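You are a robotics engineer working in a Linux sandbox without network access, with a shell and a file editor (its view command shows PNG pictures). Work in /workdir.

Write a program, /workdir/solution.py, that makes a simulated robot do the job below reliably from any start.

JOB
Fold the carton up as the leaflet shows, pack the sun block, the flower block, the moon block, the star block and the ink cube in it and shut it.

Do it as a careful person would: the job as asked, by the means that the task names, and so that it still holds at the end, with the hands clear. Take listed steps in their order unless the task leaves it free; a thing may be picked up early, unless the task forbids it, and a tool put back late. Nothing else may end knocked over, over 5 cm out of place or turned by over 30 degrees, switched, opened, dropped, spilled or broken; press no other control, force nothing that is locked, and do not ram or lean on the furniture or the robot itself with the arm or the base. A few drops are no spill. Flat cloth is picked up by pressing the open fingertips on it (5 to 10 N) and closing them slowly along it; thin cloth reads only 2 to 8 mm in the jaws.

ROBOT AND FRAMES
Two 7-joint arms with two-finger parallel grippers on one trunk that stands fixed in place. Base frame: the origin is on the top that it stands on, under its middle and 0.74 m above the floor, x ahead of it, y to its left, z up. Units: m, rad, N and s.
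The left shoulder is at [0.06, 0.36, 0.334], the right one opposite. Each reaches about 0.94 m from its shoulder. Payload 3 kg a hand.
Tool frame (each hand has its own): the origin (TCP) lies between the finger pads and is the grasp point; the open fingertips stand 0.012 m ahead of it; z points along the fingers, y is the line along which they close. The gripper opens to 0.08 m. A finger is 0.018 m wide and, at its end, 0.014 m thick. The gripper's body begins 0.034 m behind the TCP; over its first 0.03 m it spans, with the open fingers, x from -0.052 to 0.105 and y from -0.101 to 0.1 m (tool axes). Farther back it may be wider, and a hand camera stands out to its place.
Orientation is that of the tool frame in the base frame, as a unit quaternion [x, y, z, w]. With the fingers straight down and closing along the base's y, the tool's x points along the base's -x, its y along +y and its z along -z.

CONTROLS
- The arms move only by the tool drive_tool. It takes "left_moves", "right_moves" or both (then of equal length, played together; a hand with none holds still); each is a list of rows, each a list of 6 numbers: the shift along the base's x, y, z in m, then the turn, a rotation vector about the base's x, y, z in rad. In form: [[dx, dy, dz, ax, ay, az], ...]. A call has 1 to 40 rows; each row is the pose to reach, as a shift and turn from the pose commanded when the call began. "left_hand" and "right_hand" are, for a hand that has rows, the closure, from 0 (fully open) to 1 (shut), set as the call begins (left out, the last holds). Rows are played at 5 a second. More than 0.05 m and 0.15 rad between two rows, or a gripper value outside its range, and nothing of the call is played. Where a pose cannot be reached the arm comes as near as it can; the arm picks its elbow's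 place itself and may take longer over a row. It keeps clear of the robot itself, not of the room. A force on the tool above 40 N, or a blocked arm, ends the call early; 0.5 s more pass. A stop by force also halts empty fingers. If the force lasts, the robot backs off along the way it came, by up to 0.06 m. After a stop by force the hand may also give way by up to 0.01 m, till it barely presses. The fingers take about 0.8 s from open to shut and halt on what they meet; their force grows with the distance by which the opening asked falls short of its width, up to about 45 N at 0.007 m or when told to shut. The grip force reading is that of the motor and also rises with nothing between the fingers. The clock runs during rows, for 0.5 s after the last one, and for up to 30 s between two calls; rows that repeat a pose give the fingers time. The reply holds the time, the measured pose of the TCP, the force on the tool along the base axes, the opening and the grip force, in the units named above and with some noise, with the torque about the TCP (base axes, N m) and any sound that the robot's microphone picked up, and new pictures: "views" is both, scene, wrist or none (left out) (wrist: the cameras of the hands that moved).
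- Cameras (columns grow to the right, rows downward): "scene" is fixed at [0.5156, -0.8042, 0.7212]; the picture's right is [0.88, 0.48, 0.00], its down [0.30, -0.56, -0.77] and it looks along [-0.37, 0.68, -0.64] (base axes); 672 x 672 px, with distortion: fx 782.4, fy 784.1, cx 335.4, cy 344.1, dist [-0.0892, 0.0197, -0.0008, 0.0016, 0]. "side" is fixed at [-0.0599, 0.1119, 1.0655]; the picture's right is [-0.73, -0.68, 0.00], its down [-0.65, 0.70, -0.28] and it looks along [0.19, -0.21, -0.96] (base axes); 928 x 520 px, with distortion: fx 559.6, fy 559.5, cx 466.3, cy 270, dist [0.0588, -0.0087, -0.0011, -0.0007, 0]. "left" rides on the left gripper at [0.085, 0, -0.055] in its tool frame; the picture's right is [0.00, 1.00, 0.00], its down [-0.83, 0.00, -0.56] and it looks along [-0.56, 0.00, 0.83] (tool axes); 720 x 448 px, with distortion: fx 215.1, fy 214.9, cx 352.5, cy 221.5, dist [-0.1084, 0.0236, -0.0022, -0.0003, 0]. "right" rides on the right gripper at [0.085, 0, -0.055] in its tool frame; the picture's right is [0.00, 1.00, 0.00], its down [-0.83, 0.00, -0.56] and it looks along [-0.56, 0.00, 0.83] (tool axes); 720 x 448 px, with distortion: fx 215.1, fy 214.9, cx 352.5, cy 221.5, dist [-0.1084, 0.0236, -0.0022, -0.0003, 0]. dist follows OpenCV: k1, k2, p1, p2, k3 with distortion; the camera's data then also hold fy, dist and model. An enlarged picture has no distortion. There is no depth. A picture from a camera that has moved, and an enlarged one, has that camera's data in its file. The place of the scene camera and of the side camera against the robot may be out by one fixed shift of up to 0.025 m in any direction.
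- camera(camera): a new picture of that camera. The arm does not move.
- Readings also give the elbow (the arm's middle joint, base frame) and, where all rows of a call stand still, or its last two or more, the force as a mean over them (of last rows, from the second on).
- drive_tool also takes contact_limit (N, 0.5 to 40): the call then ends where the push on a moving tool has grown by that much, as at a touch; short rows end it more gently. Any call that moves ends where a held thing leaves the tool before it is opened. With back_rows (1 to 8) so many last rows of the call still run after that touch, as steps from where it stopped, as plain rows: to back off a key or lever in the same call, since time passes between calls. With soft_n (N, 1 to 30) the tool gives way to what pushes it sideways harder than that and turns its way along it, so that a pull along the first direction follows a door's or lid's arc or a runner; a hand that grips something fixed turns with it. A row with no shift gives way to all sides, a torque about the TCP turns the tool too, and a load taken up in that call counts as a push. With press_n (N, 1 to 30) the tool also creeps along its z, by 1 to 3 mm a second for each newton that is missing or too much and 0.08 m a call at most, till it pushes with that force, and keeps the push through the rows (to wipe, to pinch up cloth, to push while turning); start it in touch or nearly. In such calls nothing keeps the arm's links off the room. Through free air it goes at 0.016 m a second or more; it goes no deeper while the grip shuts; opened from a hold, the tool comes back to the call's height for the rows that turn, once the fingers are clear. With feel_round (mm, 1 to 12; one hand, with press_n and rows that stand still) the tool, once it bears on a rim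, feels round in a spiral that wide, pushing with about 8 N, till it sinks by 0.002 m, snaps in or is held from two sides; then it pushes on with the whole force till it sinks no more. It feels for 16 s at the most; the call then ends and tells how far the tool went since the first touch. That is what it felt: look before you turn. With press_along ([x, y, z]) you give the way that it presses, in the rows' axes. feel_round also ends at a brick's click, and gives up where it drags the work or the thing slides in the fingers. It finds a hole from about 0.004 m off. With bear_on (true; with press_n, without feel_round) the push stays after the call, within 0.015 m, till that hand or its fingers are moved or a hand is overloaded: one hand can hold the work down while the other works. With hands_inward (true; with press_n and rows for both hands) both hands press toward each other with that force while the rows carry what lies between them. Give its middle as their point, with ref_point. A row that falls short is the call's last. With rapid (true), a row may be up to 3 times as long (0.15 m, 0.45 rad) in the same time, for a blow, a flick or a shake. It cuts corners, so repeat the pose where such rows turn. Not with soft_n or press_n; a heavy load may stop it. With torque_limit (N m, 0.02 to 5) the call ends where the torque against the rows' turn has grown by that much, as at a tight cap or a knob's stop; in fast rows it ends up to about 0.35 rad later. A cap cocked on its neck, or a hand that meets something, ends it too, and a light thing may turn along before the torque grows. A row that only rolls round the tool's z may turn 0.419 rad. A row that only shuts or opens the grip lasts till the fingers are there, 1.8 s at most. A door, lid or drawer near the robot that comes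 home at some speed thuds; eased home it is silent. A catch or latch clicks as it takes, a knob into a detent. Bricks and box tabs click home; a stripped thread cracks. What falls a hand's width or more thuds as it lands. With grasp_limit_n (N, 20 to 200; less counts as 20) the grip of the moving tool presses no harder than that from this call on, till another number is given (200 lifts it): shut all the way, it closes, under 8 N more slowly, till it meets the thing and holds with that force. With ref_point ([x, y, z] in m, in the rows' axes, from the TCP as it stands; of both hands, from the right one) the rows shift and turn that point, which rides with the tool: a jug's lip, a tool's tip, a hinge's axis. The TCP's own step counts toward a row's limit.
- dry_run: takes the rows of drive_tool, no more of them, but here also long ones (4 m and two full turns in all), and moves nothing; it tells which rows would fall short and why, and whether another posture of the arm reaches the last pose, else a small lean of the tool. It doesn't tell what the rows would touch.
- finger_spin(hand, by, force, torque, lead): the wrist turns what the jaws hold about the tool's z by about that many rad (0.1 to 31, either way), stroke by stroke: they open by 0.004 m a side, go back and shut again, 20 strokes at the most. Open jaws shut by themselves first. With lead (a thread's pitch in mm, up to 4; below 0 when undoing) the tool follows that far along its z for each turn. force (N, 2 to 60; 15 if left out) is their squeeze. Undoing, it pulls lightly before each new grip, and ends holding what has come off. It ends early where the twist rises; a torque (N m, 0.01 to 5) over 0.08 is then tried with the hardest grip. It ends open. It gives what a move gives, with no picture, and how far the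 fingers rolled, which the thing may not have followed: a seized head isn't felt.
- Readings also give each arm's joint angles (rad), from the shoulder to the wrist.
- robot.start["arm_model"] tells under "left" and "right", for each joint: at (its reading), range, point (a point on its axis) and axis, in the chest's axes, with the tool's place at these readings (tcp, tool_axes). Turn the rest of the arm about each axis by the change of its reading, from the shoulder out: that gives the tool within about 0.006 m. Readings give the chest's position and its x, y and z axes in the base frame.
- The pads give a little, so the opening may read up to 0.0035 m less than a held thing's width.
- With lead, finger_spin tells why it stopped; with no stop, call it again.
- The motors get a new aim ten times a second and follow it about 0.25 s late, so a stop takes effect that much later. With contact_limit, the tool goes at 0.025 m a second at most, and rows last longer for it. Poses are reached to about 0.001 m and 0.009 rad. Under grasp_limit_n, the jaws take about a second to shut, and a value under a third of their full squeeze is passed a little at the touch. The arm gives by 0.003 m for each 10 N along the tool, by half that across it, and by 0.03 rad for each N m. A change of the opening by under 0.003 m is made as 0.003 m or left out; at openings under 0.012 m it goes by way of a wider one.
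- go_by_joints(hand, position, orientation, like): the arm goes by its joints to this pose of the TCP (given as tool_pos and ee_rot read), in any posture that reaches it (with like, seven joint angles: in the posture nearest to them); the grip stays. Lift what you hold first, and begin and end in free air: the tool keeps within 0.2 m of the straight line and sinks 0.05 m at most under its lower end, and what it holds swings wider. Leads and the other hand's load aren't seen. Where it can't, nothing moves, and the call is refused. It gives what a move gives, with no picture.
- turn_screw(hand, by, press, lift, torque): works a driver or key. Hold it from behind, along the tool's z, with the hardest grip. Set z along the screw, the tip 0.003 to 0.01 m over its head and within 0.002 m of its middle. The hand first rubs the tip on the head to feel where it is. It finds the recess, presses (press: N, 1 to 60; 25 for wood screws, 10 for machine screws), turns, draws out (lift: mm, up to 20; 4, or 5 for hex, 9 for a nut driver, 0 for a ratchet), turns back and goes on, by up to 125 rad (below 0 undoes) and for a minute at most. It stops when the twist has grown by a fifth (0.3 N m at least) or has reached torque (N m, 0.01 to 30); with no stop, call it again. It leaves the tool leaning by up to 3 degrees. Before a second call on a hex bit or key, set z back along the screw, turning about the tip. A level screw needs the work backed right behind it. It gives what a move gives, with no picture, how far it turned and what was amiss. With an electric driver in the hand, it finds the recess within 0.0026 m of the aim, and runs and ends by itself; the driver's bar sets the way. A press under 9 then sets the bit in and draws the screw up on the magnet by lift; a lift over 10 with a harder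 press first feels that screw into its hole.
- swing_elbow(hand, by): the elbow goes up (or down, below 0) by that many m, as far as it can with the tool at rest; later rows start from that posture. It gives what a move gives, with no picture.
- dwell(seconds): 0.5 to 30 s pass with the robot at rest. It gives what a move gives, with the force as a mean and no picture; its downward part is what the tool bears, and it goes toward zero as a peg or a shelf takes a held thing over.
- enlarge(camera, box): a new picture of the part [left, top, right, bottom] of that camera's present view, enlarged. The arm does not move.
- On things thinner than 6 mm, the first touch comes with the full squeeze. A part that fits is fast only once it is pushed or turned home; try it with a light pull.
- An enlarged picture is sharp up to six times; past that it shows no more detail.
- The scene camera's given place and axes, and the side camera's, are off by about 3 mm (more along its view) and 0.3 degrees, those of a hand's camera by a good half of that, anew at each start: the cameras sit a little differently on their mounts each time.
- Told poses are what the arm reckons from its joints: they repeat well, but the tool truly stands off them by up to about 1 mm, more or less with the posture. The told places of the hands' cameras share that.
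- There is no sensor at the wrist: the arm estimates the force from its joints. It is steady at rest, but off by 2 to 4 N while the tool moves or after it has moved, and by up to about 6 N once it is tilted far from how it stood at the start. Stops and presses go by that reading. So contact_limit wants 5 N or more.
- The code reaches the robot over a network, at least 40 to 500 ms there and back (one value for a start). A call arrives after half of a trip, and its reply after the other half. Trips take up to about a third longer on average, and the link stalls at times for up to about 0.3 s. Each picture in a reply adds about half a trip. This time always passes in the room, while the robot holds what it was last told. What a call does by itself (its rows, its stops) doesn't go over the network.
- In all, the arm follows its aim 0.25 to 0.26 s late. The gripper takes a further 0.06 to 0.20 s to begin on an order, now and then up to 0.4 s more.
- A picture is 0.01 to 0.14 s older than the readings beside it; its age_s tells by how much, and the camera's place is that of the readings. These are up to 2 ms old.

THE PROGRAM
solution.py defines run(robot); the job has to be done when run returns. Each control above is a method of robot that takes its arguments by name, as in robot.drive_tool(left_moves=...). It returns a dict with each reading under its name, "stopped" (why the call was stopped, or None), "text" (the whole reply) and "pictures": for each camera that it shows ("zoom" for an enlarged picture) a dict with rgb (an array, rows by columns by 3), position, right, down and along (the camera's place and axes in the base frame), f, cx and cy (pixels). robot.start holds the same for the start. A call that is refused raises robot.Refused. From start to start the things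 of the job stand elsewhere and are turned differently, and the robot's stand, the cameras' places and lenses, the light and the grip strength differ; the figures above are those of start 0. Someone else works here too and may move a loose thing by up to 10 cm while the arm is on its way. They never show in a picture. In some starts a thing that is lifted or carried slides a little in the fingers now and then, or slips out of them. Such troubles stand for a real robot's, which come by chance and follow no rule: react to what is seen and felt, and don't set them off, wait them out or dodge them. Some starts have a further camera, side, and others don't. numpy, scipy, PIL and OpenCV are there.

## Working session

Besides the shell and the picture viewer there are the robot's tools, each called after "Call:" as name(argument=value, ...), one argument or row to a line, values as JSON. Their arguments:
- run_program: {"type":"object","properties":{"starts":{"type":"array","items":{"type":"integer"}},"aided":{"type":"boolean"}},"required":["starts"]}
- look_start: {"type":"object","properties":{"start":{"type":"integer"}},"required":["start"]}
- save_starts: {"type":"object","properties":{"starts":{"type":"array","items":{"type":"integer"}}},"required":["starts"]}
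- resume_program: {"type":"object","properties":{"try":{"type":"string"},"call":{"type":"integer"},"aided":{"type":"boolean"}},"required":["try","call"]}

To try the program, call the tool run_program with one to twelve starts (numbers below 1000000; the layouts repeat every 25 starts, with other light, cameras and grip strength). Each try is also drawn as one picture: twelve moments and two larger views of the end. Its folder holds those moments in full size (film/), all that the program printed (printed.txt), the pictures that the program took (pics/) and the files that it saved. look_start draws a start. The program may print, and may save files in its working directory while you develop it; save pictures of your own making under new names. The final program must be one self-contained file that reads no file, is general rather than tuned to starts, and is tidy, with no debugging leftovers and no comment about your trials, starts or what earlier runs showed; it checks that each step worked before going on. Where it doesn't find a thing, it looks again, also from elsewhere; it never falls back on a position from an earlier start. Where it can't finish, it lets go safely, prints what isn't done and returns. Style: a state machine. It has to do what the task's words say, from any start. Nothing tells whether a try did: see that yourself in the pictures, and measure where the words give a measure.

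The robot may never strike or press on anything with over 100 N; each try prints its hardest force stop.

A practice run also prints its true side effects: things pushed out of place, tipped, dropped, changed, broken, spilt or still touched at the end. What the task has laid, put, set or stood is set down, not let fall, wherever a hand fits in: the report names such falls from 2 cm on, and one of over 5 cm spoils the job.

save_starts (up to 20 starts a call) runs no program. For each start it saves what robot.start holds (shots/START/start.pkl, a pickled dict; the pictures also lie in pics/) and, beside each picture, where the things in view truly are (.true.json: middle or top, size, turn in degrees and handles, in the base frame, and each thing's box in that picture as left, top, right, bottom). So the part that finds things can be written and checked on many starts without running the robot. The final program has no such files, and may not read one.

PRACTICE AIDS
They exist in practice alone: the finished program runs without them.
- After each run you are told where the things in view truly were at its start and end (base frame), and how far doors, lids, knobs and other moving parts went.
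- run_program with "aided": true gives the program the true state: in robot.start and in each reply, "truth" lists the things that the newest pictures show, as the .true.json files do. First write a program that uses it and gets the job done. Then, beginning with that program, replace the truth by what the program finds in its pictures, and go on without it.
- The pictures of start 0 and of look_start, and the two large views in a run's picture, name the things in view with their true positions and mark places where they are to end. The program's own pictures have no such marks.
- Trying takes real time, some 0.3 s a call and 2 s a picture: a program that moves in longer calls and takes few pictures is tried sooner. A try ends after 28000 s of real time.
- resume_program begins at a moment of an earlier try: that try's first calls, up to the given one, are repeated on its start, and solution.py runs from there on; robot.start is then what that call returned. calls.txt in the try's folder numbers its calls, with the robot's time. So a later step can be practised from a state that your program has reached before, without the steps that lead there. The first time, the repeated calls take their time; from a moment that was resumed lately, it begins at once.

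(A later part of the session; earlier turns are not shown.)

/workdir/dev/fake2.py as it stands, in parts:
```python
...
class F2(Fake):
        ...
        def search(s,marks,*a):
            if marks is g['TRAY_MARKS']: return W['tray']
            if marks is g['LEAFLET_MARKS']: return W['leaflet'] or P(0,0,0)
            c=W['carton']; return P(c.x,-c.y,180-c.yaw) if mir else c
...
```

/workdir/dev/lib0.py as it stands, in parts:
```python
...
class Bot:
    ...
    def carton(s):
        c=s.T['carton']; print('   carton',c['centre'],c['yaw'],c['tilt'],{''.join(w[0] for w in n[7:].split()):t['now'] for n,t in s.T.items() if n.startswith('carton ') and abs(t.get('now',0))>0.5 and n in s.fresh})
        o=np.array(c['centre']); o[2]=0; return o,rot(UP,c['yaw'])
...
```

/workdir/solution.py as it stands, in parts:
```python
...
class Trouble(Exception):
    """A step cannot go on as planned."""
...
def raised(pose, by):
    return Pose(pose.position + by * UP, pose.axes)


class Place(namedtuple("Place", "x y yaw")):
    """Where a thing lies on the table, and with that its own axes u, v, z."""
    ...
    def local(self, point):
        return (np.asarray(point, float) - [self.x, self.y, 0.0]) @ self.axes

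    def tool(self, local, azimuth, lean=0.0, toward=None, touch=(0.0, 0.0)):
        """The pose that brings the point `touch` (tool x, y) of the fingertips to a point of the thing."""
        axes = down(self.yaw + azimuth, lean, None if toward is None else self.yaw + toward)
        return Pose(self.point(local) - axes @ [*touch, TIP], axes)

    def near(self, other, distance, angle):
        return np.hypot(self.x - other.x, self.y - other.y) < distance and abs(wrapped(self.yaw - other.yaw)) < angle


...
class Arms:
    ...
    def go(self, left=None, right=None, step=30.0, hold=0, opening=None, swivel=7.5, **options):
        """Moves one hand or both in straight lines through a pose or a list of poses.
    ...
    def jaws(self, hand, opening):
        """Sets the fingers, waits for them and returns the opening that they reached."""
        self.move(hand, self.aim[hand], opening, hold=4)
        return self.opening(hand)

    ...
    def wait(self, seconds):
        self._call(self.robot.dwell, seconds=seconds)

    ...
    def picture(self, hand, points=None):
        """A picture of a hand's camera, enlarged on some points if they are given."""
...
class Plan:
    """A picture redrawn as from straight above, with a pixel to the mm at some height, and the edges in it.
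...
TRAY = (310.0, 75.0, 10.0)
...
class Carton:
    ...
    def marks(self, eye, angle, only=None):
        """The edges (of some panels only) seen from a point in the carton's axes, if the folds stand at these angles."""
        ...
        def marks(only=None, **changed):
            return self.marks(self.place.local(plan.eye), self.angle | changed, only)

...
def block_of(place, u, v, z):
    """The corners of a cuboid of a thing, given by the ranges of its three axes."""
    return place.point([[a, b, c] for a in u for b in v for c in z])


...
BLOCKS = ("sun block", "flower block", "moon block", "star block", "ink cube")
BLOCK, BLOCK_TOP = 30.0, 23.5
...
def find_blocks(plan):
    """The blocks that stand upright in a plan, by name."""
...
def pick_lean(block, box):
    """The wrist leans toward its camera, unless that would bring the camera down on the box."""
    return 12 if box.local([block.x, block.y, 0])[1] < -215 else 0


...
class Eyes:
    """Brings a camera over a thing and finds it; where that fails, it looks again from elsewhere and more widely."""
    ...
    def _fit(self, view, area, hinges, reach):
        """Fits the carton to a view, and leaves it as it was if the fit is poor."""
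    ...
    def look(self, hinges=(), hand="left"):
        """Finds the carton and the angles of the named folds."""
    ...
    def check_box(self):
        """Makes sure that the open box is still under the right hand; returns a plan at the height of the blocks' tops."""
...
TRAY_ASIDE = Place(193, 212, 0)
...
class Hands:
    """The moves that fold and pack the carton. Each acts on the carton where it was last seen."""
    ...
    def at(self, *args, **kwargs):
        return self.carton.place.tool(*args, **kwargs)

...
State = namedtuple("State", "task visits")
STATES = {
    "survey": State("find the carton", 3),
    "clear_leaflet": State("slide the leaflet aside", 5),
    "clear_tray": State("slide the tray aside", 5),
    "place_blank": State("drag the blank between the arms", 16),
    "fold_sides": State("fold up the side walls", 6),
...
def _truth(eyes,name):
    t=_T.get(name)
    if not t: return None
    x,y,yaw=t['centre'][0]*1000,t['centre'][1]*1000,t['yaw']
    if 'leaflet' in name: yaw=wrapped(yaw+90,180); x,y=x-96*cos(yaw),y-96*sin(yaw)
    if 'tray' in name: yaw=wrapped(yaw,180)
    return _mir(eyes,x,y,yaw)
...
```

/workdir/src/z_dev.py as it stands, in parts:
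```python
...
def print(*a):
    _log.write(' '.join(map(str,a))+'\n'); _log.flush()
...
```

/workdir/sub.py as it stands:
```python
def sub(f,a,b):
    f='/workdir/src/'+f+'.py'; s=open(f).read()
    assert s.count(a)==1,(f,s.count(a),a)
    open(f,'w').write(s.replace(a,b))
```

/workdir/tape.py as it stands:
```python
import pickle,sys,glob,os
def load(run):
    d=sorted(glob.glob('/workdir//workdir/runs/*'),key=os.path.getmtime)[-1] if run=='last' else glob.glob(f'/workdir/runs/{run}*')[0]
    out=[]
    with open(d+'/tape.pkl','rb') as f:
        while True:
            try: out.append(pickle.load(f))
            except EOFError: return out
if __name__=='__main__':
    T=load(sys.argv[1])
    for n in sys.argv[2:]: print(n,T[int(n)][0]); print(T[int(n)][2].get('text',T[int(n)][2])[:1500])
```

```bash
cd /workdir; python3 - <<'E'
import glob,re,os
for r in sorted(glob.glob('runs/08[359]_*')+glob.glob('runs/10[45]_*')):
    L=open(r+'/log.txt').read().split('\n'); s=[]
    for k,l in enumerate(L[:-1]):
        m=re.search(r'drive r=-?\d+,-?\d+,(\d+) F=\S+,(-?\d+) op=(2[789]|3[01])',l)
        if m and int(m[1])<45 and 'op=38' in L[k+1]: s.append(f"{m[1]}/{m[2]}{'!' if 'STOP' in l else ''}")
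    if s: print(os.path.basename(r),*s)
E
python3 - <<'E'
import sys; sys.path.insert(0,'/workdir')
from tape import load
import numpy as np
T=load('105_start302')
for n,e in enumerate(T):
    o=e[2]
    if o.get('truth') and n in (12,14,16,18,19,33,35,37,39,40,54,56,58,60,61):
        for t in o['truth']:
            if ('block' in t['name'] or 'cube' in t['name']) and t['centre'][2]>0.02 or n in(12,33,54) and 'moon' in t['name']: print(n,t['name'],np.round((np.array(t['centre'])-o['right_tool_pos'])*1000,1),t.get('size'))
E
```

```text
083_start200 23/-3 24/-2 23/-2 23/-3 23/-3
083_start202 23/0 24/1 23/2 24/-1 24/0
083_start205 24/-3 30/24 23/1 24/-2 23/-2
083_start206 23/1 23/1 23/0 23/1 24/1
083_start209 23/-1 23/0 23/1 23/-1 23/1
083_start210 23/-0 23/-1 23/0 26/9 24/1
083_start211 26/10 24/4 24/-1 24/-0 26/14
083_start212 24/2 23/2 24/2 23/2 24/0
083_start218 23/3 31/28
083_start223 23/1 23/0 23/0 24/0 23/0
085_start204 24/-1 24/-0 24/2 24/1 24/-1
085_start218 24/3 28/5! 24/2 25/3
085_start228 24/1 25/1 24/1 24/1 25/1
085_start232 25/1 25/2 24/1 24/-0 24/-0
085_start239 24/-0 24/-1 24/-3 24/-2 25/3
085_start240 24/2 24/1 26/6 24/2 24/4
085_start242 24/0 24/1 24/0 25/4 24/1
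085_start244 24/-1 25/0 24/-1 24/-0 24/-1
085_start245 24/1 24/-0 24/2 24/-1 24/1
085_start246 24/1 24/1 24/1 25/0 24/2
085_start247 25/0 24/-0 24/-1 24/-0 25/-1
089_start254 25/-2 24/-3 24/-2 24/-1 25/1
089_start257 24/1 25/2 25/-1! 27/2! 27/2!
089_start264 24/0 25/0 24/-0 24/0 25/1
089_start271 25/0 25/0 24/-0 24/-1 25/-0
104_start241 24/-2
104_start254 24/-4 25/-3 24/-4 24/-1 24/-1
104_start302 24/2 25/2
104_start303 24/-2 25/0 25/0 24/-1 25/-1
104_start305 24/-0 24/1 24/0 24/0 24/0
104_start306 25/1 24/1 24/2 25/0 25/1
104_start308 24/3 25/-1 24/1 28/3! 25/1
104_start309 24/-1 24/-0 24/-0 25/-1 25/-1
104_start310 25/1 24/2 24/0 24/0 24/1
105_start302 29/0! 24/2 24/2Traceback (most recent call last):
  File "<stdin>", line 9, in <module>
KeyError: 'right_tool_pos'
```

```bash
cd /workdir; python3 - <<'E'
from sub import sub
sub('c2_eyes','''    def check_box(self):
        """Makes sure that the open box is still under the right hand; returns a plan at the height of the blocks' tops."""
        guess = self.carton.place
        area = block_of(guess, (-110, 110), (-100, 100), (0, 50))
        view = self.arms.picture("right", area)
        if not (self._fit(view, area, (), 20) and self.carton.place.near(guess, 15, 6)):
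            self.carton.place = guess
            raise Trouble("the box has moved")
        return Plan(view, area, BLOCK_TOP)

''','''    def box_stayed(self):
        """Tells whether the open box is still where it was, by a look past the block in the right hand."""
        box = self.carton.place
        area = block_of(box, (-130, 130), (-120, 100), (0, 50))
        plan = Plan(self.arms.picture("right", area), area)
        return plan.search(self.carton.marks(box.local(plan.eye), self.carton.angle), box, 40, 8).near(box, 12, 5)

''')
sub('c2_eyes','''        self.arms.go(right=self.carton.place.tool((0, 45, 170), 90))
        blocks, box = find_blocks(self.check_box()), self.carton.place
        inside = {name: Place(*box.local([block.x, block.y, 0])[:2], block.yaw - box.yaw) for name, block in blocks.items()}
''','''        guess = self.carton.place
        area = block_of(guess, (-110, 110), (-100, 100), (0, 50))
        self.arms.go(right=guess.tool((0, 45, 170), 90))
        view = self.arms.picture("right", area)
        if not (self._fit(view, area, (), 20) and self.carton.place.near(guess, 15, 6)):
            self.look((), "right")
            raise Trouble("the box has moved")
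        box = self.carton.place
        inside = {name: Place(*box.local([block.x, block.y, 0])[:2], block.yaw - box.yaw)
                  for name, block in find_blocks(Plan(view, area, BLOCK_TOP)).items()}
''')
sub('e_job','''        self.eyes.check_box()
''','''        if not self.eyes.box_stayed():
            raise Trouble("the box has moved")
''')
from tape import load
T=load('105_start302'); print([t for t in T[8][2]['truth'] if 'moon' in t['name']])
E
cat > dev/x4.py <<'E'
_dropped=[]; _lost={}
_fetch=Hands.fetch; _block=Eyes.block; _packed=Eyes.packed; _stay=Eyes.box_stayed
_V=[-150,-83,-68,None,-76]
def _fetch2(self,block,spot):
    name=_lost.get('cur'); arms=self.arms
    if name in _dropped: return _fetch(self,block,spot)
    k=(len(_dropped)+int(abs(arms.robot.start['right_tool_pos'][0])*1e4))%5; _dropped.append(name); go=arms.go
    def g(left=None,right=None,**kw):
        if kw.get('step')!=24: return go(left,right,**kw)
        v=_V[k]
        if v==-150: go(right=[right[0],self.at((spot[0],v,38),90,12)],**kw)
        else: go(right=right[:-1]+[self.at((spot[0],spot[1]-20 if v is None else v,76),90,12)],**kw)
        arms.jaws('right',44); arms.wait(1); print('  DROP',name,v); raise Trouble('forced')
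    arms.go=g
    try: _fetch(self,block,spot)
    finally: arms.go=go
Hands.fetch=_fetch2
def _block2(self,name):
    _lost['cur']=name
    try: return _block(self,name)
    except Trouble as t:
        if 'not to be seen' not in str(t): raise
        t=_T[name]; p=_truth(self,name); print('  LOST',name,t['centre'],t['size'],t['yaw'],self.carton.place.local([p.x,p.y,0]))
        if self.carton.place.local([p.x,p.y,0])[1]<-72:
            for az in (270,):
                b=Place(p.x,p.y,az); self.arms.go(right=b.tool((0,0,80),0),opening={'right':48}); self.arms.picture('right',block_of(b,(-50,50),(-50,50),(0,25))); print('  CLOSE')
        _lost[name]=p; raise
Eyes.block=_block2
def _packed2(self):
    r=_packed(self); box=self.carton.place
    for n in BLOCKS:
        if n in _lost and n not in r: p=_lost[n]; r[n]=Place(*box.local([p.x,p.y,0])[:2],45)
    return r
Eyes.packed=_packed2
def _stay2(self):
    r=_stay(self); print('  stayed',r); return r
Eyes.box_stayed=_stay2
MOST_TROUBLES=16
STATES['pack']=State('pack',25)
E
./mk; cat dev/x4.py >> solution.py; python3 -m py_compile solution.py
```

```text
[{'name': 'moon block', 'centre': [0.255, 0.212, 0.014], 'size': [0.03, 0.03, 0.02], 'yaw': -90.0, 'tilt': 0, 'foot_top_z': [0.004, 0.024]}]
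ok None
```

```bash
cd /workdir; python3 - <<'E'
from sub import sub
sub('d_steps','''        grip = block.tool((0, 0, 12), 0, pick_lean(block, box))
''','''        by_tray = abs(block.y - TRAY_ASIDE.y) < TRAY[1]
        grip = block.tool((0, 0, 12 if by_tray else 8), 0, pick_lean(block, box))
''')
sub('d_steps','''            way = [raised(grip, 64)]
''','''            way = [raised(grip, 66)]
''')
E
sed -i 's/t\[.yaw.\],self.carton/t["yaw"],t["tilt"],self.carton/' dev/x4.py; ./mk; cat dev/x4.py >> solution.py; python3 -m py_compile solution.py; grep -n tilt solution.py | tail -2
```

```text
ok None
1253:            return Pose(hinge + tilt @ (level.position - hinge), tilt @ level.axes)
1694:        t=_T[name]; p=_truth(self,name); print('  LOST',name,t['centre'],t['size'],t["yaw"],t["tilt"],self.carton.place.local([p.x,p.y,0]))
```

Call:
run_program(
  starts=[218,205,302,401,424,311,312,313,314,315,316,317],
  aided=true,
)

```text
start 218: the program ran to its end; ended at 1197 s after 551 calls; force stops 1, the hardest at 40 N; side effects: order tray was pushed out of place; block sun was dropped, not set down; block star was dropped, not set down; sun block was let fall 5 cm into its place; flower block was let fall 4 cm into its place; star block was let fall 7 cm into its place; picture: runs/106_start218/film.png
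truly, at the start (base frame, m): carton middle [0.158, -0.137, 0.002], turned 147.0 degrees; sun block middle [0.033, 0.158, 0.014], turned -96.0 degrees; carton inside top [0.157, -0.139, 0.003], turned 147.0 degrees; flower block middle [0.094, 0.152, 0.014], turned -96.0 degrees; moon block middle [0.215, 0.139, 0.014], turned -96.0 degrees; star block middle [0.276, 0.132, 0.014], turned -96.0 degrees; ink cube middle [0.154, 0.145, 0.014], turned -96.0 degrees; box folding leaflet middle [0.418, -0.223, 0.133], turned -96.0 degrees; yellow t-shirt middle [0.481, 0.349, 0.036], its own corners (two of the hem, then the upper outer ends) [[0.402, 0.345, 0.005], [0.474, 0.353, 0.005], [0.53, 0.251, 0.005], [0.426, 0.426, 0.005]], the middle of its top edge [0.565, 0.326, 0.009], 20% lying open; blue basket middle [0.478, 0.34, 0.04], turned -90.0 degrees; carton left front ear middle [0.3, -0.114, 0.002], turned to -0.0 degrees (shut 90.0, open 0.0); carton left side middle [0.247, -0.196, 0.002], turned to -0.0 degrees (shut 90.0, open 0.0); carton inner wall middle [0.241, -0.011, 0.002], turned to 0.0 degrees (shut 90.0, open 0.0); carton wall top middle [0.226, -0.033, 0.002], turned to -0.0 degrees (shut 90.0, open 0.0)
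truly, at the end (base frame, m): carton middle [0.289, -0.06, 0.002], turned -170.0 degrees; sun block middle [0.302, -0.017, 0.018], turned -106.0 degrees; carton inside top [0.289, -0.061, 0.003], turned -170.0 degrees; flower block middle [0.225, 0.154, 0.01], turned 160.0 degrees; moon block middle [0.313, -0.051, 0.013], turned 101.0 degrees; star block middle [0.22, 0.067, 0.01], turned 14.0 degrees; ink cube middle [0.254, -0.039, 0.013], turned 100.0 degrees; carton lid flap middle [0.332, -0.298, 0.089], turned to 63.3 degrees (shut 90.0, open 0.0); fabric ink pad middle [0.506, -0.572, 0.015], turned -84.0 degrees; folded yellow t-shirt middle [0.163, -0.585, 0.031], turned -89.0 degrees; carton right lid wing middle [0.244, -0.245, 0.064], turned to 89.3 degrees (shut 90.0, open 0.0); carton left lid wing middle [0.395, -0.218, 0.064], turned to 92.6 degrees (shut 90.0, open 0.0); carton lid middle [0.32, -0.235, 0.045], turned to -2.6 degrees (shut 90.0, open 0.0); folded yellow t-shirt middle [0.173, -0.581, 0.01], turned -91.0 degrees; fabric stamp middle [0.51, -0.65, 0.035], turned -90.0 degrees; green tray middle [0.508, -0.61, 0.008], turned -87.0 degrees
truly, parts that move: carton left front ear turns from 90 (shut) to 0 (open) degrees: -0 at the start, -0.8 to 141.1 on the way, 89.6 at the end; carton left side turns from 90 (shut) to 0 (open) degrees: -0 at the start, -0 to 135 on the way, 89.6 at the end; carton inner wall turns from 90 (shut) to 0 (open) degrees: 0 at the start, 0 to 106.4 on the way, 87.9 at the end; carton wall top turns from 90 (shut) to 0 (open) degrees: -0 at the start, -0.3 to 97.3 on the way, 91.2 at the end; carton front wall turns from 90 (shut) to 0 (open) degrees: -0 at the start, -0 to 90.6 on the way, 89.4 at the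 end; carton right front ear turns from 90 (shut) to 0 (open) degrees: -0 at the start, -0 to 151.3 on the way, 89.6 at the end; carton left lid wing turns from 90 (shut) to 0 (open) degrees: 0 at the start, 0 to 156.8 on the way, 92.6 at the end; carton left back ear turns from 90 (shut) to 0 (open) degrees: 0 at the start, -0.9 to 142 on the way, 83.7 at the end

start 205: the program ran to its end; ended at 1269 s after 581 calls; force stops 0; side effects: order tray was pushed out of place; block sun was dropped, not set down; block moon was dropped, not set down; sun block was let fall 6 cm into its place; moon block was let fall 7 cm into its place; picture: runs/106_start205/film.png
truly, at the start (base frame, m): carton middle [0.183, -0.108, 0.002], turned -146.0 degrees; sun block middle [0.022, 0.133, 0.014], turned -85.0 degrees; carton inside top [0.184, -0.109, 0.003], turned -146.0 degrees; flower block middle [0.082, 0.139, 0.014], turned -85.0 degrees; moon block middle [0.204, 0.15, 0.014], turned -85.0 degrees; star block middle [0.264, 0.156, 0.014], turned -85.0 degrees; ink cube middle [0.143, 0.144, 0.014], turned -85.0 degrees; yellow t-shirt middle [0.481, 0.35, 0.036], its own corners (two of the hem, then the upper outer ends) [[0.402, 0.345, 0.005], [0.474, 0.353, 0.005], [0.53, 0.251, 0.005], [0.426, 0.426, 0.005]], the middle of its top edge [0.565, 0.327, 0.009], 20% lying open; blue basket middle [0.478, 0.34, 0.04], turned -90.0 degrees; box folding leaflet middle [0.51, -0.05, 0.133], turned -89.0 degrees
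truly, at the end (base frame, m): carton middle [0.29, -0.057, 0.002], turned -171.0 degrees; sun block middle [0.249, 0.12, 0.01], turned -77.0 degrees; carton inside top [0.29, -0.059, 0.003], turned -171.0 degrees; flower block middle [0.311, -0.012, 0.013], turned 9.0 degrees; moon block middle [0.221, 0.061, 0.01], turned 14.0 degrees; star block middle [0.251, 0.005, 0.062], turned 9.0 degrees; ink cube middle [0.192, 0.211, 0.014], turned -90.0 degrees; carton lid flap middle [0.329, -0.297, 0.087], turned to 64.9 degrees (shut 90.0, open 0.0); fabric ink pad middle [0.506, -0.572, 0.015], turned -84.0 degrees; folded yellow t-shirt middle [0.163, -0.585, 0.031], turned -89.0 degrees; carton right lid wing middle [0.242, -0.243, 0.062], turned to 89.1 degrees (shut 90.0, open 0.0); carton left lid wing middle [0.393, -0.218, 0.062], turned to 92.1 degrees (shut 90.0, open 0.0); carton lid middle [0.319, -0.234, 0.044], turned to -2.7 degrees (shut 90.0, open 0.0); folded yellow t-shirt middle [0.173, -0.581, 0.01], turned -91.0 degrees; fabric stamp middle [0.51, -0.65, 0.035], turned -90.0 degrees; green tray middle [0.508, -0.61, 0.008], turned -87.0 degrees
truly, parts that move: carton left back ear turns from 90 (shut) to 0 (open) degrees: 0 at the start, -1.4 to 142.3 on the way, 83.9 at the end; carton left lid wing turns from 90 (shut) to 0 (open) degrees: 0 at the start, 0 to 156 on the way, 92.1 at the end; carton left side turns from 90 (shut) to 0 (open) degrees: -0 at the start, -0 to 135.4 on the way, 89.8 at the end; carton lid flap turns from 90 (shut) to 0 (open) degrees: 0 at the start, 0 to 116.8 on the way, 64.9 at the end; carton left front ear turns from 90 (shut) to 0 (open) degrees: -0 at the start, -1.4 to 141.7 on the way, 89.6 at the end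; carton front wall turns from 90 (shut) to 0 (open) degrees: -0 at the start, -0 to 90.6 on the way, 89.4 at the end; carton wall top turns from 90 (shut) to 0 (open) degrees: -0 at the start, -0.3 to 97.4 on the way, 91.7 at the end; carton inner wall turns from 90 (shut) to 0 (open) degrees: 0 at the start, 0 to 100.8 on the way, 87.5 at the end

start 302: the program ran to its end; ended at 1293 s after 522 calls; force stops 0; side effects: order tray was pushed out of place; picture: runs/106_start302/film.png
truly, at the start (base frame, m): carton middle [0.129, -0.153, 0.002], turned -179.0 degrees; sun block middle [0.042, 0.113, 0.014], turned -88.0 degrees; carton inside top [0.129, -0.154, 0.003], turned -179.0 degrees; flower block middle [0.103, 0.115, 0.014], turned -88.0 degrees; moon block middle [0.225, 0.12, 0.014], turned -88.0 degrees; star block middle [0.286, 0.122, 0.014], turned -88.0 degrees; ink cube middle [0.164, 0.118, 0.014], turned -88.0 degrees; box folding leaflet middle [0.473, -0.155, 0.133], turned -84.0 degrees; yellow t-shirt middle [0.481, 0.3, 0.036], its own corners (two of the hem, then the upper outer ends) [[0.402, 0.295, 0.005], [0.474, 0.303, 0.005], [0.53, 0.201, 0.005], [0.426, 0.376, 0.005]], the middle of its top edge [0.565, 0.277, 0.009], 20% lying open; blue basket middle [0.478, 0.29, 0.04], turned -90.0 degrees; carton left side middle [0.235, -0.15, 0.002], turned to -0.0 degrees (shut 90.0, open 0.0); carton left front ear middle [0.233, -0.053, 0.002], turned to -0.0 degrees (shut 90.0, open 0.0); carton left back ear middle [0.237, -0.246, 0.002], turned to 0.0 degrees (shut 90.0, open 0.0)
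truly, at the end (base frame, m): carton middle [0.279, -0.048, 0.002], turned -165.0 degrees; sun block middle [0.306, 0.051, 0.01], turned -165.0 degrees; carton inside top [0.279, -0.05, 0.003], turned -165.0 degrees; flower block middle [0.133, 0.211, 0.014], turned -90.0 degrees; moon block middle [0.255, 0.211, 0.014], turned -90.0 degrees; star block middle [0.316, 0.212, 0.014], turned -90.0 degrees; ink cube middle [0.194, 0.211, 0.014], turned -89.0 degrees; carton lid flap middle [0.338, -0.273, 0.106], turned to 63.5 degrees (shut 90.0, open 0.0); carton right lid wing middle [0.248, -0.23, 0.074], turned to 90.5 degrees (shut 90.0, open 0.0); fabric ink pad middle [0.506, -0.622, 0.015], turned -84.0 degrees; carton lid middle [0.323, -0.216, 0.056], turned to -1.3 degrees (shut 90.0, open 0.0); folded yellow t-shirt middle [0.163, -0.635, 0.031], turned -89.0 degrees; carton left lid wing middle [0.395, -0.191, 0.074], turned to 94.0 degrees (shut 90.0, open 0.0); folded yellow t-shirt middle [0.173, -0.631, 0.01], turned -91.0 degrees; green tray middle [0.508, -0.66, 0.008], turned -87.0 degrees; fabric stamp middle [0.51, -0.7, 0.035], turned -90.0 degrees
truly, parts that move: carton left side turns from 90 (shut) to 0 (open) degrees: -0 at the start, -0 to 136.8 on the way, 89.6 at the end; carton left front ear turns from 90 (shut) to 0 (open) degrees: -0 at the start, -3 to 141.8 on the way, 89.6 at the end; carton left back ear turns from 90 (shut) to 0 (open) degrees: 0 at the start, -3.1 to 141.7 on the way, 84 at the end; carton left lid wing turns from 90 (shut) to 0 (open) degrees: 0 at the start, 0 to 157.5 on the way, 94 at the end; carton inner wall turns from 90 (shut) to 0 (open) degrees: 0 at the start, 0 to 109.2 on the way, 89.3 at the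 end; carton wall top turns from 90 (shut) to 0 (open) degrees: -0 at the start, -0.3 to 97.7 on the way, 89.8 at the end; carton front wall turns from 90 (shut) to 0 (open) degrees: -0 at the start, -0 to 90.6 on the way, 89.4 at the end; carton lid flap turns from 90 (shut) to 0 (open) degrees: 0 at the start, 0 to 114.8 on the way, 63.5 at the end

start 401: the program ran to its end; ended at 930 s after 452 calls; force stops 0; side effects: block sun on the floor; order tray was pushed out of place; picture: runs/106_start401/film.png
truly, at the start (base frame, m): carton middle [0.144, 0.151, 0.002], turned -4.0 degrees; sun block middle [0.251, -0.142, 0.014], turned 88.0 degrees; carton inside top [0.144, 0.153, 0.003], turned -4.0 degrees; flower block middle [0.19, -0.14, 0.014], turned 88.0 degrees; moon block middle [0.068, -0.134, 0.014], turned 88.0 degrees; star block middle [0.007, -0.132, 0.014], turned 88.0 degrees; ink cube middle [0.129, -0.137, 0.014], turned 88.0 degrees; desk fan vanes middle [0.65, -0.733, 0.325], turned to 0.0 degrees (shut 0.0, open 180.0); carton right front ear middle [0.243, 0.047, 0.002], turned to -0.0 degrees (shut 90.0, open 0.0); desk fan speed dial middle [0.65, -0.705, 0.107], turned to 0.0 degrees (shut 0.0, open 120.0); carton right side middle [0.25, 0.144, 0.002], turned to -0.0 degrees (shut 90.0, open 0.0); desk fan middle [0.65, -0.775, 0.26], turned 180.0 degrees; carton right back ear middle [0.256, 0.24, 0.002], turned to 0.0 degrees (shut 90.0, open 0.0); carton inner wall middle [0.134, 0.0, 0.002], turned to 0.0 degrees (shut 90.0, open 0.0); carton wall top middle [0.136, 0.028, 0.002], turned to -0.0 degrees (shut 90.0, open 0.0); carton front wall middle [0.138, 0.055, 0.002], turned to -0.0 degrees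 (shut 90.0, open 0.0)
truly, at the end (base frame, m): carton middle [0.41, 0.097, -0.674], turned 155.0 degrees; sun block middle [0.395, 0.137, -0.725], turned 157.0 degrees; carton inside top [0.41, 0.099, -0.675], turned 155.0 degrees; flower block middle [0.254, -0.212, 0.014], turned 91.0 degrees; moon block middle [0.132, -0.213, 0.014], turned 90.0 degrees; star block middle [0.071, -0.214, 0.014], turned 91.0 degrees; ink cube middle [0.193, -0.212, 0.014], turned 91.0 degrees; desk fan vanes middle [0.65, -0.733, 0.325], turned to 0.0 degrees (shut 0.0, open 180.0); desk fan middle [0.65, -0.775, 0.26], turned 180.0 degrees; desk fan speed dial middle [0.65, -0.705, 0.107], turned to 0.0 degrees (shut 0.0, open 120.0)
truly, parts that move: desk fan vanes turns from 0 (shut) to 180 (open) degrees: 0 at the start, 0 to 0 on the way, 0 at the end; carton right front ear turns from 90 (shut) to 0 (open) degrees: -0 at the start, -1.3 to 142.9 on the way, 89.6 at the end; desk fan speed dial turns from 0 (shut) to 120 (open) degrees: 0 at the start, 0 to 0 on the way, 0 at the end; carton right side turns from 90 (shut) to 0 (open) degrees: -0 at the start, -0 to 135.4 on the way, 91.5 at the end; carton right back ear turns from 90 (shut) to 0 (open) degrees: 0 at the start, -1.4 to 143.3 on the way, 87.4 at the end; carton inner wall turns from 90 (shut) to 0 (open) degrees: 0 at the start, 0 to 121.7 on the way, 96.9 at the end; carton wall top turns from 90 (shut) to 0 (open) degrees: -0 at the start, -0.2 to 82.4 on the way, 82.1 at the end; carton front wall turns from 90 (shut) to 0 (open) degrees: -0 at the start, -0.1 to 90.6 on the way, 89.5 at the end

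start 424: the program ran to its end; ended at 1001 s after 417 calls; force stops 0; side effects: order tray was pushed out of place; picture: runs/106_start424/film.png
truly, at the start (base frame, m): carton middle [0.169, 0.13, 0.002], turned 15.0 degrees; sun block middle [0.24, -0.138, 0.014], turned 96.0 degrees; carton inside top [0.169, 0.132, 0.003], turned 15.0 degrees; flower block middle [0.179, -0.144, 0.014], turned 96.0 degrees; moon block middle [0.058, -0.155, 0.014], turned 96.0 degrees; star block middle [-0.003, -0.161, 0.014], turned 96.0 degrees; ink cube middle [0.119, -0.15, 0.014], turned 96.0 degrees; desk fan vanes middle [0.65, -0.733, 0.325], turned to 0.0 degrees (shut 0.0, open 180.0); desk fan speed dial middle [0.65, -0.705, 0.107], turned to 0.0 degrees (shut 0.0, open 120.0); desk fan middle [0.65, -0.775, 0.26], turned 180.0 degrees; carton right front ear middle [0.297, 0.064, 0.002], turned to -0.0 degrees (shut 90.0, open 0.0); right low cupboard door middle [0.702, -0.624, -0.1], turned to 0.0 degrees (shut 0.0, open 108.0)
truly, at the end (base frame, m): carton middle [0.587, 0.145, -0.675], turned -176.0 degrees; sun block middle [0.235, -0.13, 0.015], turned -19.0 degrees; carton inside top [0.587, 0.147, -0.677], turned -176.0 degrees; flower block middle [0.254, -0.212, 0.014], turned 90.0 degrees; moon block middle [0.132, -0.212, 0.014], turned 90.0 degrees; star block middle [0.071, -0.213, 0.014], turned 90.0 degrees; ink cube middle [0.193, -0.212, 0.014], turned 91.0 degrees; desk fan vanes middle [0.65, -0.733, 0.325], turned to 0.0 degrees (shut 0.0, open 180.0); desk fan middle [0.65, -0.775, 0.26], turned 180.0 degrees; desk fan speed dial middle [0.65, -0.705, 0.107], turned to 0.0 degrees (shut 0.0, open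 120.0)
truly, parts that move: desk fan vanes turns from 0 (shut) to 180 (open) degrees: 0 at the start, 0 to 0 on the way, 0 at the end; desk fan speed dial turns from 0 (shut) to 120 (open) degrees: 0 at the start, 0 to 0 on the way, 0 at the end; carton right front ear turns from 90 (shut) to 0 (open) degrees: -0 at the start, -1.5 to 143.3 on the way, 89.6 at the end; right low cupboard door turns from 0 (shut) to 108 (open) degrees: 0 at the start, 0 to 0 on the way, 0 at the end; carton inner wall turns from 90 (shut) to 0 (open) degrees: 0 at the start, 0 to 107.5 on the way, 88.6 at the end; carton wall top turns from 90 (shut) to 0 (open) degrees: -0 at the start, -0.1 to 97.3 on the way, 90.6 at the end; carton front wall turns from 90 (shut) to 0 (open) degrees: -0 at the start, -0.1 to 90.6 on the way, 89.4 at the end; carton left front ear turns from 90 (shut) to 0 (open) degrees: -0 at the start, -0.2 to 151.6 on the way, 89.6 at the end

start 311: the program ran to its end; ended at 1248 s after 562 calls; force stops 1, the hardest at 40 N; side effects: order tray was pushed out of place; block sun was dropped, not set down; sun block was let fall 6 cm into its place; moon block was let fall 4 cm into its place; star block was let fall 5 cm into its place; ink cube was let fall 3 cm into its place; picture: runs/106_start311/film.png
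truly, at the start (base frame, m): carton middle [0.138, -0.196, 0.002], turned -176.0 degrees; sun block middle [0.025, 0.113, 0.014], turned -90.0 degrees; carton inside top [0.138, -0.198, 0.003], turned -176.0 degrees; flower block middle [0.086, 0.113, 0.014], turned -90.0 degrees; moon block middle [0.208, 0.113, 0.014], turned -90.0 degrees; star block middle [0.269, 0.113, 0.014], turned -90.0 degrees; ink cube middle [0.147, 0.113, 0.014], turned -90.0 degrees; yellow t-shirt middle [0.481, 0.299, 0.036], its own corners (two of the hem, then the upper outer ends) [[0.402, 0.295, 0.005], [0.474, 0.303, 0.005], [0.53, 0.201, 0.005], [0.426, 0.376, 0.005]], the middle of its top edge [0.565, 0.276, 0.009], 20% lying open; blue basket middle [0.478, 0.29, 0.04], turned -90.0 degrees; box folding leaflet middle [0.445, -0.177, 0.133], turned -81.0 degrees
truly, at the end (base frame, m): carton middle [0.28, -0.048, 0.002], turned -165.0 degrees; sun block middle [0.28, 0.073, 0.01], turned 91.0 degrees; carton inside top [0.28, -0.05, 0.003], turned -165.0 degrees; flower block middle [0.225, 0.03, 0.015], turned -165.0 degrees; moon block middle [0.298, -0.009, 0.018], turned 15.0 degrees; star block middle [0.278, 0.038, 0.015], turned 14.0 degrees; ink cube middle [0.212, 0.087, 0.01], turned -75.0 degrees; carton lid flap middle [0.342, -0.277, 0.103], turned to 55.9 degrees (shut 90.0, open 0.0); carton right lid wing middle [0.25, -0.232, 0.072], turned to 89.8 degrees (shut 90.0, open 0.0); fabric ink pad middle [0.506, -0.622, 0.015], turned -84.0 degrees; carton lid middle [0.326, -0.217, 0.054], turned to -1.5 degrees (shut 90.0, open 0.0); folded yellow t-shirt middle [0.163, -0.635, 0.031], turned -89.0 degrees; carton left lid wing middle [0.398, -0.192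, 0.072], turned to 92.8 degrees (shut 90.0, open 0.0); folded yellow t-shirt middle [0.173, -0.631, 0.01], turned -91.0 degrees; green tray middle [0.508, -0.66, 0.008], turned -87.0 degrees; fabric stamp middle [0.51, -0.7, 0.035], turned -90.0 degrees
truly, parts that move: carton left lid wing turns from 90 (shut) to 0 (open) degrees: 0 at the start, 0 to 155.9 on the way, 92.8 at the end; carton lid flap turns from 90 (shut) to 0 (open) degrees: 0 at the start, 0 to 117.6 on the way, 55.9 at the end; carton left front ear turns from 90 (shut) to 0 (open) degrees: -0 at the start, -0.4 to 140.5 on the way, 89.6 at the end; carton inner wall turns from 90 (shut) to 0 (open) degrees: 0 at the start, 0 to 107.2 on the way, 88.1 at the end; carton wall top turns from 90 (shut) to 0 (open) degrees: -0 at the start, -0.2 to 97.5 on the way, 91 at the end; carton front wall turns from 90 (shut) to 0 (open) degrees: -0 at the start, -0 to 90.6 on the way, 89.4 at the end; carton left back ear turns from 90 (shut) to 0 (open) degrees: 0 at the start, -0.5 to 140.8 on the way, 83.8 at the end; carton lid turns from 90 (shut) to 0 (open) degrees: 0 at the start, -1.8 to 2.7 on the way, -1.5 at the end

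start 312: the program ran to its end; ended at 1242 s after 577 calls; force stops 0; side effects: block moon was dropped, not set down; flower block was let fall 5 cm into its place; moon block was let fall 5 cm into its place; picture: runs/106_start312/film.png
truly, at the start (base frame, m): carton middle [0.19, -0.155, 0.002], turned 172.0 degrees; sun block middle [0.049, 0.151, 0.014], turned -95.0 degrees; carton inside top [0.19, -0.157, 0.003], turned 172.0 degrees; flower block middle [0.11, 0.145, 0.014], turned -95.0 degrees; moon block middle [0.231, 0.134, 0.014], turned -95.0 degrees; star block middle [0.292, 0.128, 0.014], turned -95.0 degrees; ink cube middle [0.171, 0.139, 0.014], turned -95.0 degrees; box folding leaflet middle [0.5, -0.056, 0.133], turned -84.0 degrees; yellow t-shirt middle [0.481, 0.349, 0.036], its own corners (two of the hem, then the upper outer ends) [[0.402, 0.345, 0.005], [0.474, 0.353, 0.005], [0.53, 0.251, 0.005], [0.426, 0.426, 0.005]], the middle of its top edge [0.565, 0.326, 0.009], 20% lying open; blue basket middle [0.478, 0.34, 0.04], turned -90.0 degrees
truly, at the end (base frame, m): carton middle [0.195, -0.061, 0.002], turned -168.0 degrees; sun block middle [0.279, 0.074, 0.01], turned 85.0 degrees; carton inside top [0.195, -0.062, 0.003], turned -168.0 degrees; flower block middle [0.209, -0.023, 0.013], turned 64.0 degrees; moon block middle [0.222, -0.057, 0.018], turned 58.0 degrees; star block middle [0.171, 0.083, 0.01], turned -5.0 degrees; ink cube middle [0.165, -0.066, 0.013], turned -78.0 degrees; box folding leaflet middle [0.504, -0.057, 0.133], turned -83.0 degrees; fabric ink pad middle [0.506, -0.572, 0.015], turned -84.0 degrees; folded yellow t-shirt middle [0.163, -0.585, 0.031],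 turned -89.0 degrees; folded yellow t-shirt middle [0.173, -0.581, 0.01], turned -91.0 degrees; fabric stamp middle [0.51, -0.65, 0.035], turned -90.0 degrees; green tray middle [0.508, -0.61, 0.008], turned -87.0 degrees; carton left lid wing middle [0.27, -0.048, 0.033], turned to 91.0 degrees (shut 90.0, open 0.0); carton left back ear middle [0.262, -0.116, 0.026], turned to 89.4 degrees (shut 90.0, open 0.0); carton left side middle [0.275, -0.043, 0.026], turned to 89.2 degrees (shut 90.0, open 0.0)
truly, parts that move: carton left front ear turns from 90 (shut) to 0 (open) degrees: -0 at the start, -1.3 to 141.4 on the way, 89.6 at the end; carton left side turns from 90 (shut) to 0 (open) degrees: -0 at the start, -0 to 135.4 on the way, 89.2 at the end; carton left lid wing turns from 90 (shut) to 0 (open) degrees: 0 at the start, 0 to 156.9 on the way, 91 at the end; carton lid flap turns from 90 (shut) to 0 (open) degrees: 0 at the start, 0 to 117 on the way, 87.6 at the end; carton inner wall turns from 90 (shut) to 0 (open) degrees: 0 at the start, 0 to 106.5 on the way, 89.5 at the end; carton wall top turns from 90 (shut) to 0 (open) degrees: -0 at the start, -0.1 to 97.3 on the way, 89.7 at the end; carton front wall turns from 90 (shut) to 0 (open) degrees: -0 at the start, -0 to 90.6 on the way, 89.4 at the end; carton right front ear turns from 90 (shut) to 0 (open) degrees: -0 at the start, -0.2 to 152.1 on the way, 89.6 at the end

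start 313: the program ran to its end; ended at 1198 s after 510 calls; force stops 0; side effects: order tray was pushed out of place; block sun was dropped, not set down; sun block was let fall 6 cm into its place; picture: runs/106_start313/film.png
truly, at the start (base frame, m): carton middle [0.116, -0.143, 0.002], turned 170.0 degrees; sun block middle [0.062, 0.093, 0.014], turned -85.0 degrees; carton inside top [0.116, -0.144, 0.003], turned 170.0 degrees; flower block middle [0.122, 0.099, 0.014], turned -85.0 degrees; moon block middle [0.244, 0.11, 0.014], turned -85.0 degrees; star block middle [0.304, 0.116, 0.014], turned -85.0 degrees; ink cube middle [0.183, 0.105, 0.014], turned -85.0 degrees; box folding leaflet middle [0.414, -0.175, 0.133], turned -91.0 degrees; yellow t-shirt middle [0.481, 0.299, 0.036], its own corners (two of the hem, then the upper outer ends) [[0.402, 0.295, 0.005], [0.474, 0.303, 0.005], [0.53, 0.201, 0.005], [0.426, 0.376, 0.005]], the middle of its top edge [0.565, 0.276, 0.009], 20% lying open; blue basket middle [0.478, 0.29, 0.04], turned -90.0 degrees; carton left front ear middle [0.237, -0.064, 0.002], turned to -0.0 degrees (shut 90.0, open 0.0); carton left side middle [0.221, -0.16, 0.002], turned to -0.0 degrees (shut 90.0, open 0.0)
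truly, at the end (base frame, m): carton middle [0.318, -0.088, 0.002], turned -172.0 degrees; sun block middle [0.334, -0.042, 0.018], turned -86.0 degrees; carton inside top [0.318, -0.09, 0.003], turned -172.0 degrees; flower block middle [0.21, 0.1, 0.01], turned -75.0 degrees; moon block middle [0.253, 0.212, 0.014], turned -90.0 degrees; star block middle [0.314, 0.212, 0.014], turned -90.0 degrees; ink cube middle [0.192, 0.212, 0.014], turned -90.0 degrees; carton lid flap middle [0.35, -0.323, 0.098], turned to 65.1 degrees (shut 90.0, open 0.0); yellow t-shirt middle [0.481, 0.299, 0.036], its own corners (two of the hem, then the upper outer ends) [[0.402, 0.295, 0.005], [0.474, 0.303, 0.005], [0.53, 0.201, 0.005], [0.426, 0.376, 0.005]], the middle of its top edge [0.565, 0.276, 0.009], 20% lying open; blue basket middle [0.478, 0.29, 0.04], turned -90.0 degrees; carton right lid wing middle [0.265, -0.269, 0.069], turned to 88.9 degrees (shut 90.0, open 0.0); carton lid middle [0.342, -0.263, 0.051], turned to -2.2 degrees (shut 90.0, open 0.0); carton left lid wing middle [0.417, -0.248, 0.069], turned to 90.1 degrees (shut 90.0, open 0.0); fabric ink pad middle [0.506, -0.622, 0.015], turned -84.0 degrees; folded yellow t-shirt middle [0.163, -0.635, 0.031], turned -89.0 degrees; order tray middle [0.192, 0.212, 0.005], turned 0.0 degrees
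truly, parts that move: carton left front ear turns from 90 (shut) to 0 (open) degrees: -0 at the start, -2 to 141.9 on the way, 89.6 at the end; carton left side turns from 90 (shut) to 0 (open) degrees: -0 at the start, -0 to 136 on the way, 89.8 at the end; carton inner wall turns from 90 (shut) to 0 (open) degrees: 0 at the start, 0 to 107.8 on the way, 89.3 at the end; carton wall top turns from 90 (shut) to 0 (open) degrees: -0 at the start, -0.3 to 97.1 on the way, 89.9 at the end; carton front wall turns from 90 (shut) to 0 (open) degrees: -0 at the start, -0 to 90.6 on the way, 89.4 at the end; carton left lid wing turns from 90 (shut) to 0 (open) degrees: 0 at the start, 0 to 155.8 on the way, 90.1 at the end; carton left back ear turns from 90 (shut) to 0 (open) degrees: 0 at the start, -2.1 to 143.2 on the way, 84.6 at the end; carton lid flap turns from 90 (shut) to 0 (open) degrees: 0 at the start, 0 to 115.8 on the way, 65.1 at the end

start 314: the program ran to its end; ended at 1237 s after 559 calls; force stops 0; side effects: order tray was pushed out of place; ink cube was dropped, not set down; flower block was let fall 4 cm into its place; ink cube was let fall 6 cm into its place; picture: runs/106_start314/film.png
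truly, at the start (base frame, m): carton middle [0.207, -0.119, 0.002], turned 167.0 degrees; sun block middle [0.071, 0.15, 0.014], turned -101.0 degrees; carton inside top [0.207, -0.121, 0.003], turned 167.0 degrees; flower block middle [0.131, 0.138, 0.014], turned -101.0 degrees; moon block middle [0.251, 0.115, 0.014], turned -101.0 degrees; star block middle [0.311, 0.103, 0.014], turned -101.0 degrees; ink cube middle [0.191, 0.127, 0.014], turned -101.0 degrees; box folding leaflet middle [0.519, -0.086, 0.133], turned -91.0 degrees; yellow t-shirt middle [0.481, 0.349, 0.036], its own corners (two of the hem, then the upper outer ends) [[0.402, 0.345, 0.005], [0.474, 0.353, 0.005], [0.53, 0.251, 0.005], [0.426, 0.426, 0.005]], the middle of its top edge [0.565, 0.326, 0.009], 20% lying open; blue basket middle [0.478, 0.34, 0.04], turned -90.0 degrees; carton left side middle [0.311, -0.142, 0.002], turned to -0.0 degrees (shut 90.0, open 0.0); carton left front ear middle [0.332, -0.047, 0.002], turned to -0.0 degrees (shut 90.0, open 0.0); carton left back ear middle [0.29, -0.236, 0.002], turned to 0.0 degrees (shut 90.0, open 0.0); carton left lid wing middle [0.259, -0.326, 0.002], turned to 0.0 degrees (shut 90.0, open 0.0)
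truly, at the end (base frame, m): carton middle [0.279, -0.047, 0.002], turned -166.0 degrees; carton inside top [0.28, -0.049, 0.003], turned -166.0 degrees; flower block middle [0.29, 0.009, 0.018], turned -82.0 degrees; moon block middle [0.242, -0.017, 0.013], turned 105.0 degrees; star block middle [0.306, -0.039, 0.013], turned 104.0 degrees; ink cube middle [0.255, 0.153, 0.01], turned -170.0 degrees; carton lid flap middle [0.34, -0.284, 0.089], turned to 56.9 degrees (shut 90.0, open 0.0); fabric ink pad middle [0.506, -0.572, 0.015], turned -84.0 degrees; folded yellow t-shirt middle [0.163, -0.585, 0.031], turned -89.0 degrees; carton right lid wing middle [0.248, -0.235, 0.064], turned to 89.8 degrees (shut 90.0, open 0.0); folded yellow t-shirt middle [0.173, -0.581, 0.01], turned -91.0 degrees; fabric stamp middle [0.51, -0.65, 0.035], turned -90.0 degrees; green tray middle [0.508, -0.61, 0.008], turned -87.0 degrees; carton lid middle [0.324, -0.22, 0.046], turned to -2.7 degrees (shut 90.0, open 0.0); carton left lid wing middle [0.396, -0.197, 0.064], turned to 93.7 degrees (shut 90.0, open 0.0)
truly, parts that move: carton left side turns from 90 (shut) to 0 (open) degrees: -0 at the start, -0 to 135 on the way, 89.6 at the end; carton left front ear turns from 90 (shut) to 0 (open) degrees: -0 at the start, -0.8 to 141.2 on the way, 89.6 at the end; carton left back ear turns from 90 (shut) to 0 (open) degrees: 0 at the start, -0.9 to 142 on the way, 83.9 at the end; carton left lid wing turns from 90 (shut) to 0 (open) degrees: 0 at the start, 0 to 157.5 on the way, 93.7 at the end; carton wall top turns from 90 (shut) to 0 (open) degrees: -0 at the start, -0.2 to 98.2 on the way, 89.7 at the end; carton inner wall turns from 90 (shut) to 0 (open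) degrees: 0 at the start, 0 to 106.9 on the way, 89.4 at the end; carton front wall turns from 90 (shut) to 0 (open) degrees: -0 at the start, -0 to 90.6 on the way, 89.4 at the end; carton right front ear turns from 90 (shut) to 0 (open) degrees: -0 at the start, -1.4 to 151.2 on the way, 89.6 at the end

start 315: the program ran to its end; ended at 1293 s after 602 calls; force stops 0; side effects: block sun was dropped, not set down; sun block was let fall 6 cm into its place; picture: runs/106_start315/film.png
truly, at the start (base frame, m): carton middle [0.161, -0.119, 0.002], turned -171.0 degrees; sun block middle [0.032, 0.123, 0.014], turned -87.0 degrees; carton inside top [0.161, -0.121, 0.003], turned -171.0 degrees; flower block middle [0.093, 0.127, 0.014], turned -87.0 degrees; moon block middle [0.215, 0.134, 0.014], turned -87.0 degrees; star block middle [0.276, 0.138, 0.014], turned -87.0 degrees; ink cube middle [0.154, 0.13, 0.014], turned -87.0 degrees; yellow t-shirt middle [0.481, 0.349, 0.036], its own corners (two of the hem, then the upper outer ends) [[0.402, 0.345, 0.005], [0.474, 0.353, 0.005], [0.53, 0.251, 0.005], [0.426, 0.426, 0.005]], the middle of its top edge [0.565, 0.326, 0.009], 20% lying open; box folding leaflet middle [0.524, -0.063, 0.133], turned -91.0 degrees; blue basket middle [0.478, 0.34, 0.04], turned -90.0 degrees; carton left front ear middle [0.25, -0.006, 0.002], turned to -0.0 degrees (shut 90.0, open 0.0); carton left side middle [0.266, -0.102, 0.002], turned to -0.0 degrees (shut 90.0, open 0.0); carton left back ear middle [0.281, -0.197, 0.002], turned to 0.0 degrees (shut 90.0, open 0.0)
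truly, at the end (base frame, m): 
truly, parts that move: carton left front ear turns from 90 (shut) to 0 (open) degrees: -0 at the start, -1.8 to 142.2 on the way, 89.6 at the end; carton left side turns from 90 (shut) to 0 (open) degrees: -0 at the start, -0 to 135.8 on the way, 89.5 at the end; carton left back ear turns from 90 (shut) to 0 (open) degrees: 0 at the start, -1.8 to 143.1 on the way, 89.3 at the end; carton lid flap turns from 90 (shut) to 0 (open) degrees: 0 at the start, 0 to 115.1 on the way, 92.7 at the end; carton left lid wing turns from 90 (shut) to 0 (open) degrees: 0 at the start, 0 to 156.9 on the way, 93.5 at the end; carton front wall turns from 90 (shut) to 0 (open) degrees: -0 at the start, -0 to 90.6 on the way, 89.4 at the end; carton wall top turns from 90 (shut) to 0 (open) degrees: -0 at the start, -0.2 to 98.1 on the way, 90 at the end; carton inner wall turns from 90 (shut) to 0 (open) degrees: 0 at the start, 0 to 107.4 on the way, 89.2 at the end

start 316: the program ran to its end; ended at 1194 s after 565 calls; force stops 0; side effects: block sun was dropped, not set down; sun block was let fall 6 cm into its place; picture: runs/106_start316/film.png
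truly, at the start (base frame, m): carton middle [0.134, -0.138, 0.002], turned -179.0 degrees; sun block middle [0.021, 0.169, 0.014], turned -104.0 degrees; carton inside top [0.134, -0.14, 0.003], turned -179.0 degrees; flower block middle [0.08, 0.154, 0.014], turned -104.0 degrees; moon block middle [0.199, 0.125, 0.014], turned -104.0 degrees; star block middle [0.258, 0.11, 0.014], turned -104.0 degrees; ink cube middle [0.139, 0.14, 0.014], turned -104.0 degrees; yellow t-shirt middle [0.481, 0.349, 0.036], its own corners (two of the hem, then the upper outer ends) [[0.402, 0.345, 0.005], [0.474, 0.353, 0.005], [0.53, 0.251, 0.005], [0.426, 0.426, 0.005]], the middle of its top edge [0.565, 0.326, 0.009], 20% lying open; blue basket middle [0.478, 0.34, 0.04], turned -90.0 degrees; box folding leaflet middle [0.423, -0.174, 0.133], turned -96.0 degrees; carton left front ear middle [0.238, -0.038, 0.002], turned to -0.0 degrees (shut 90.0, open 0.0); carton left side middle [0.24, -0.136, 0.002], turned to -0.0 degrees (shut 90.0, open 0.0)
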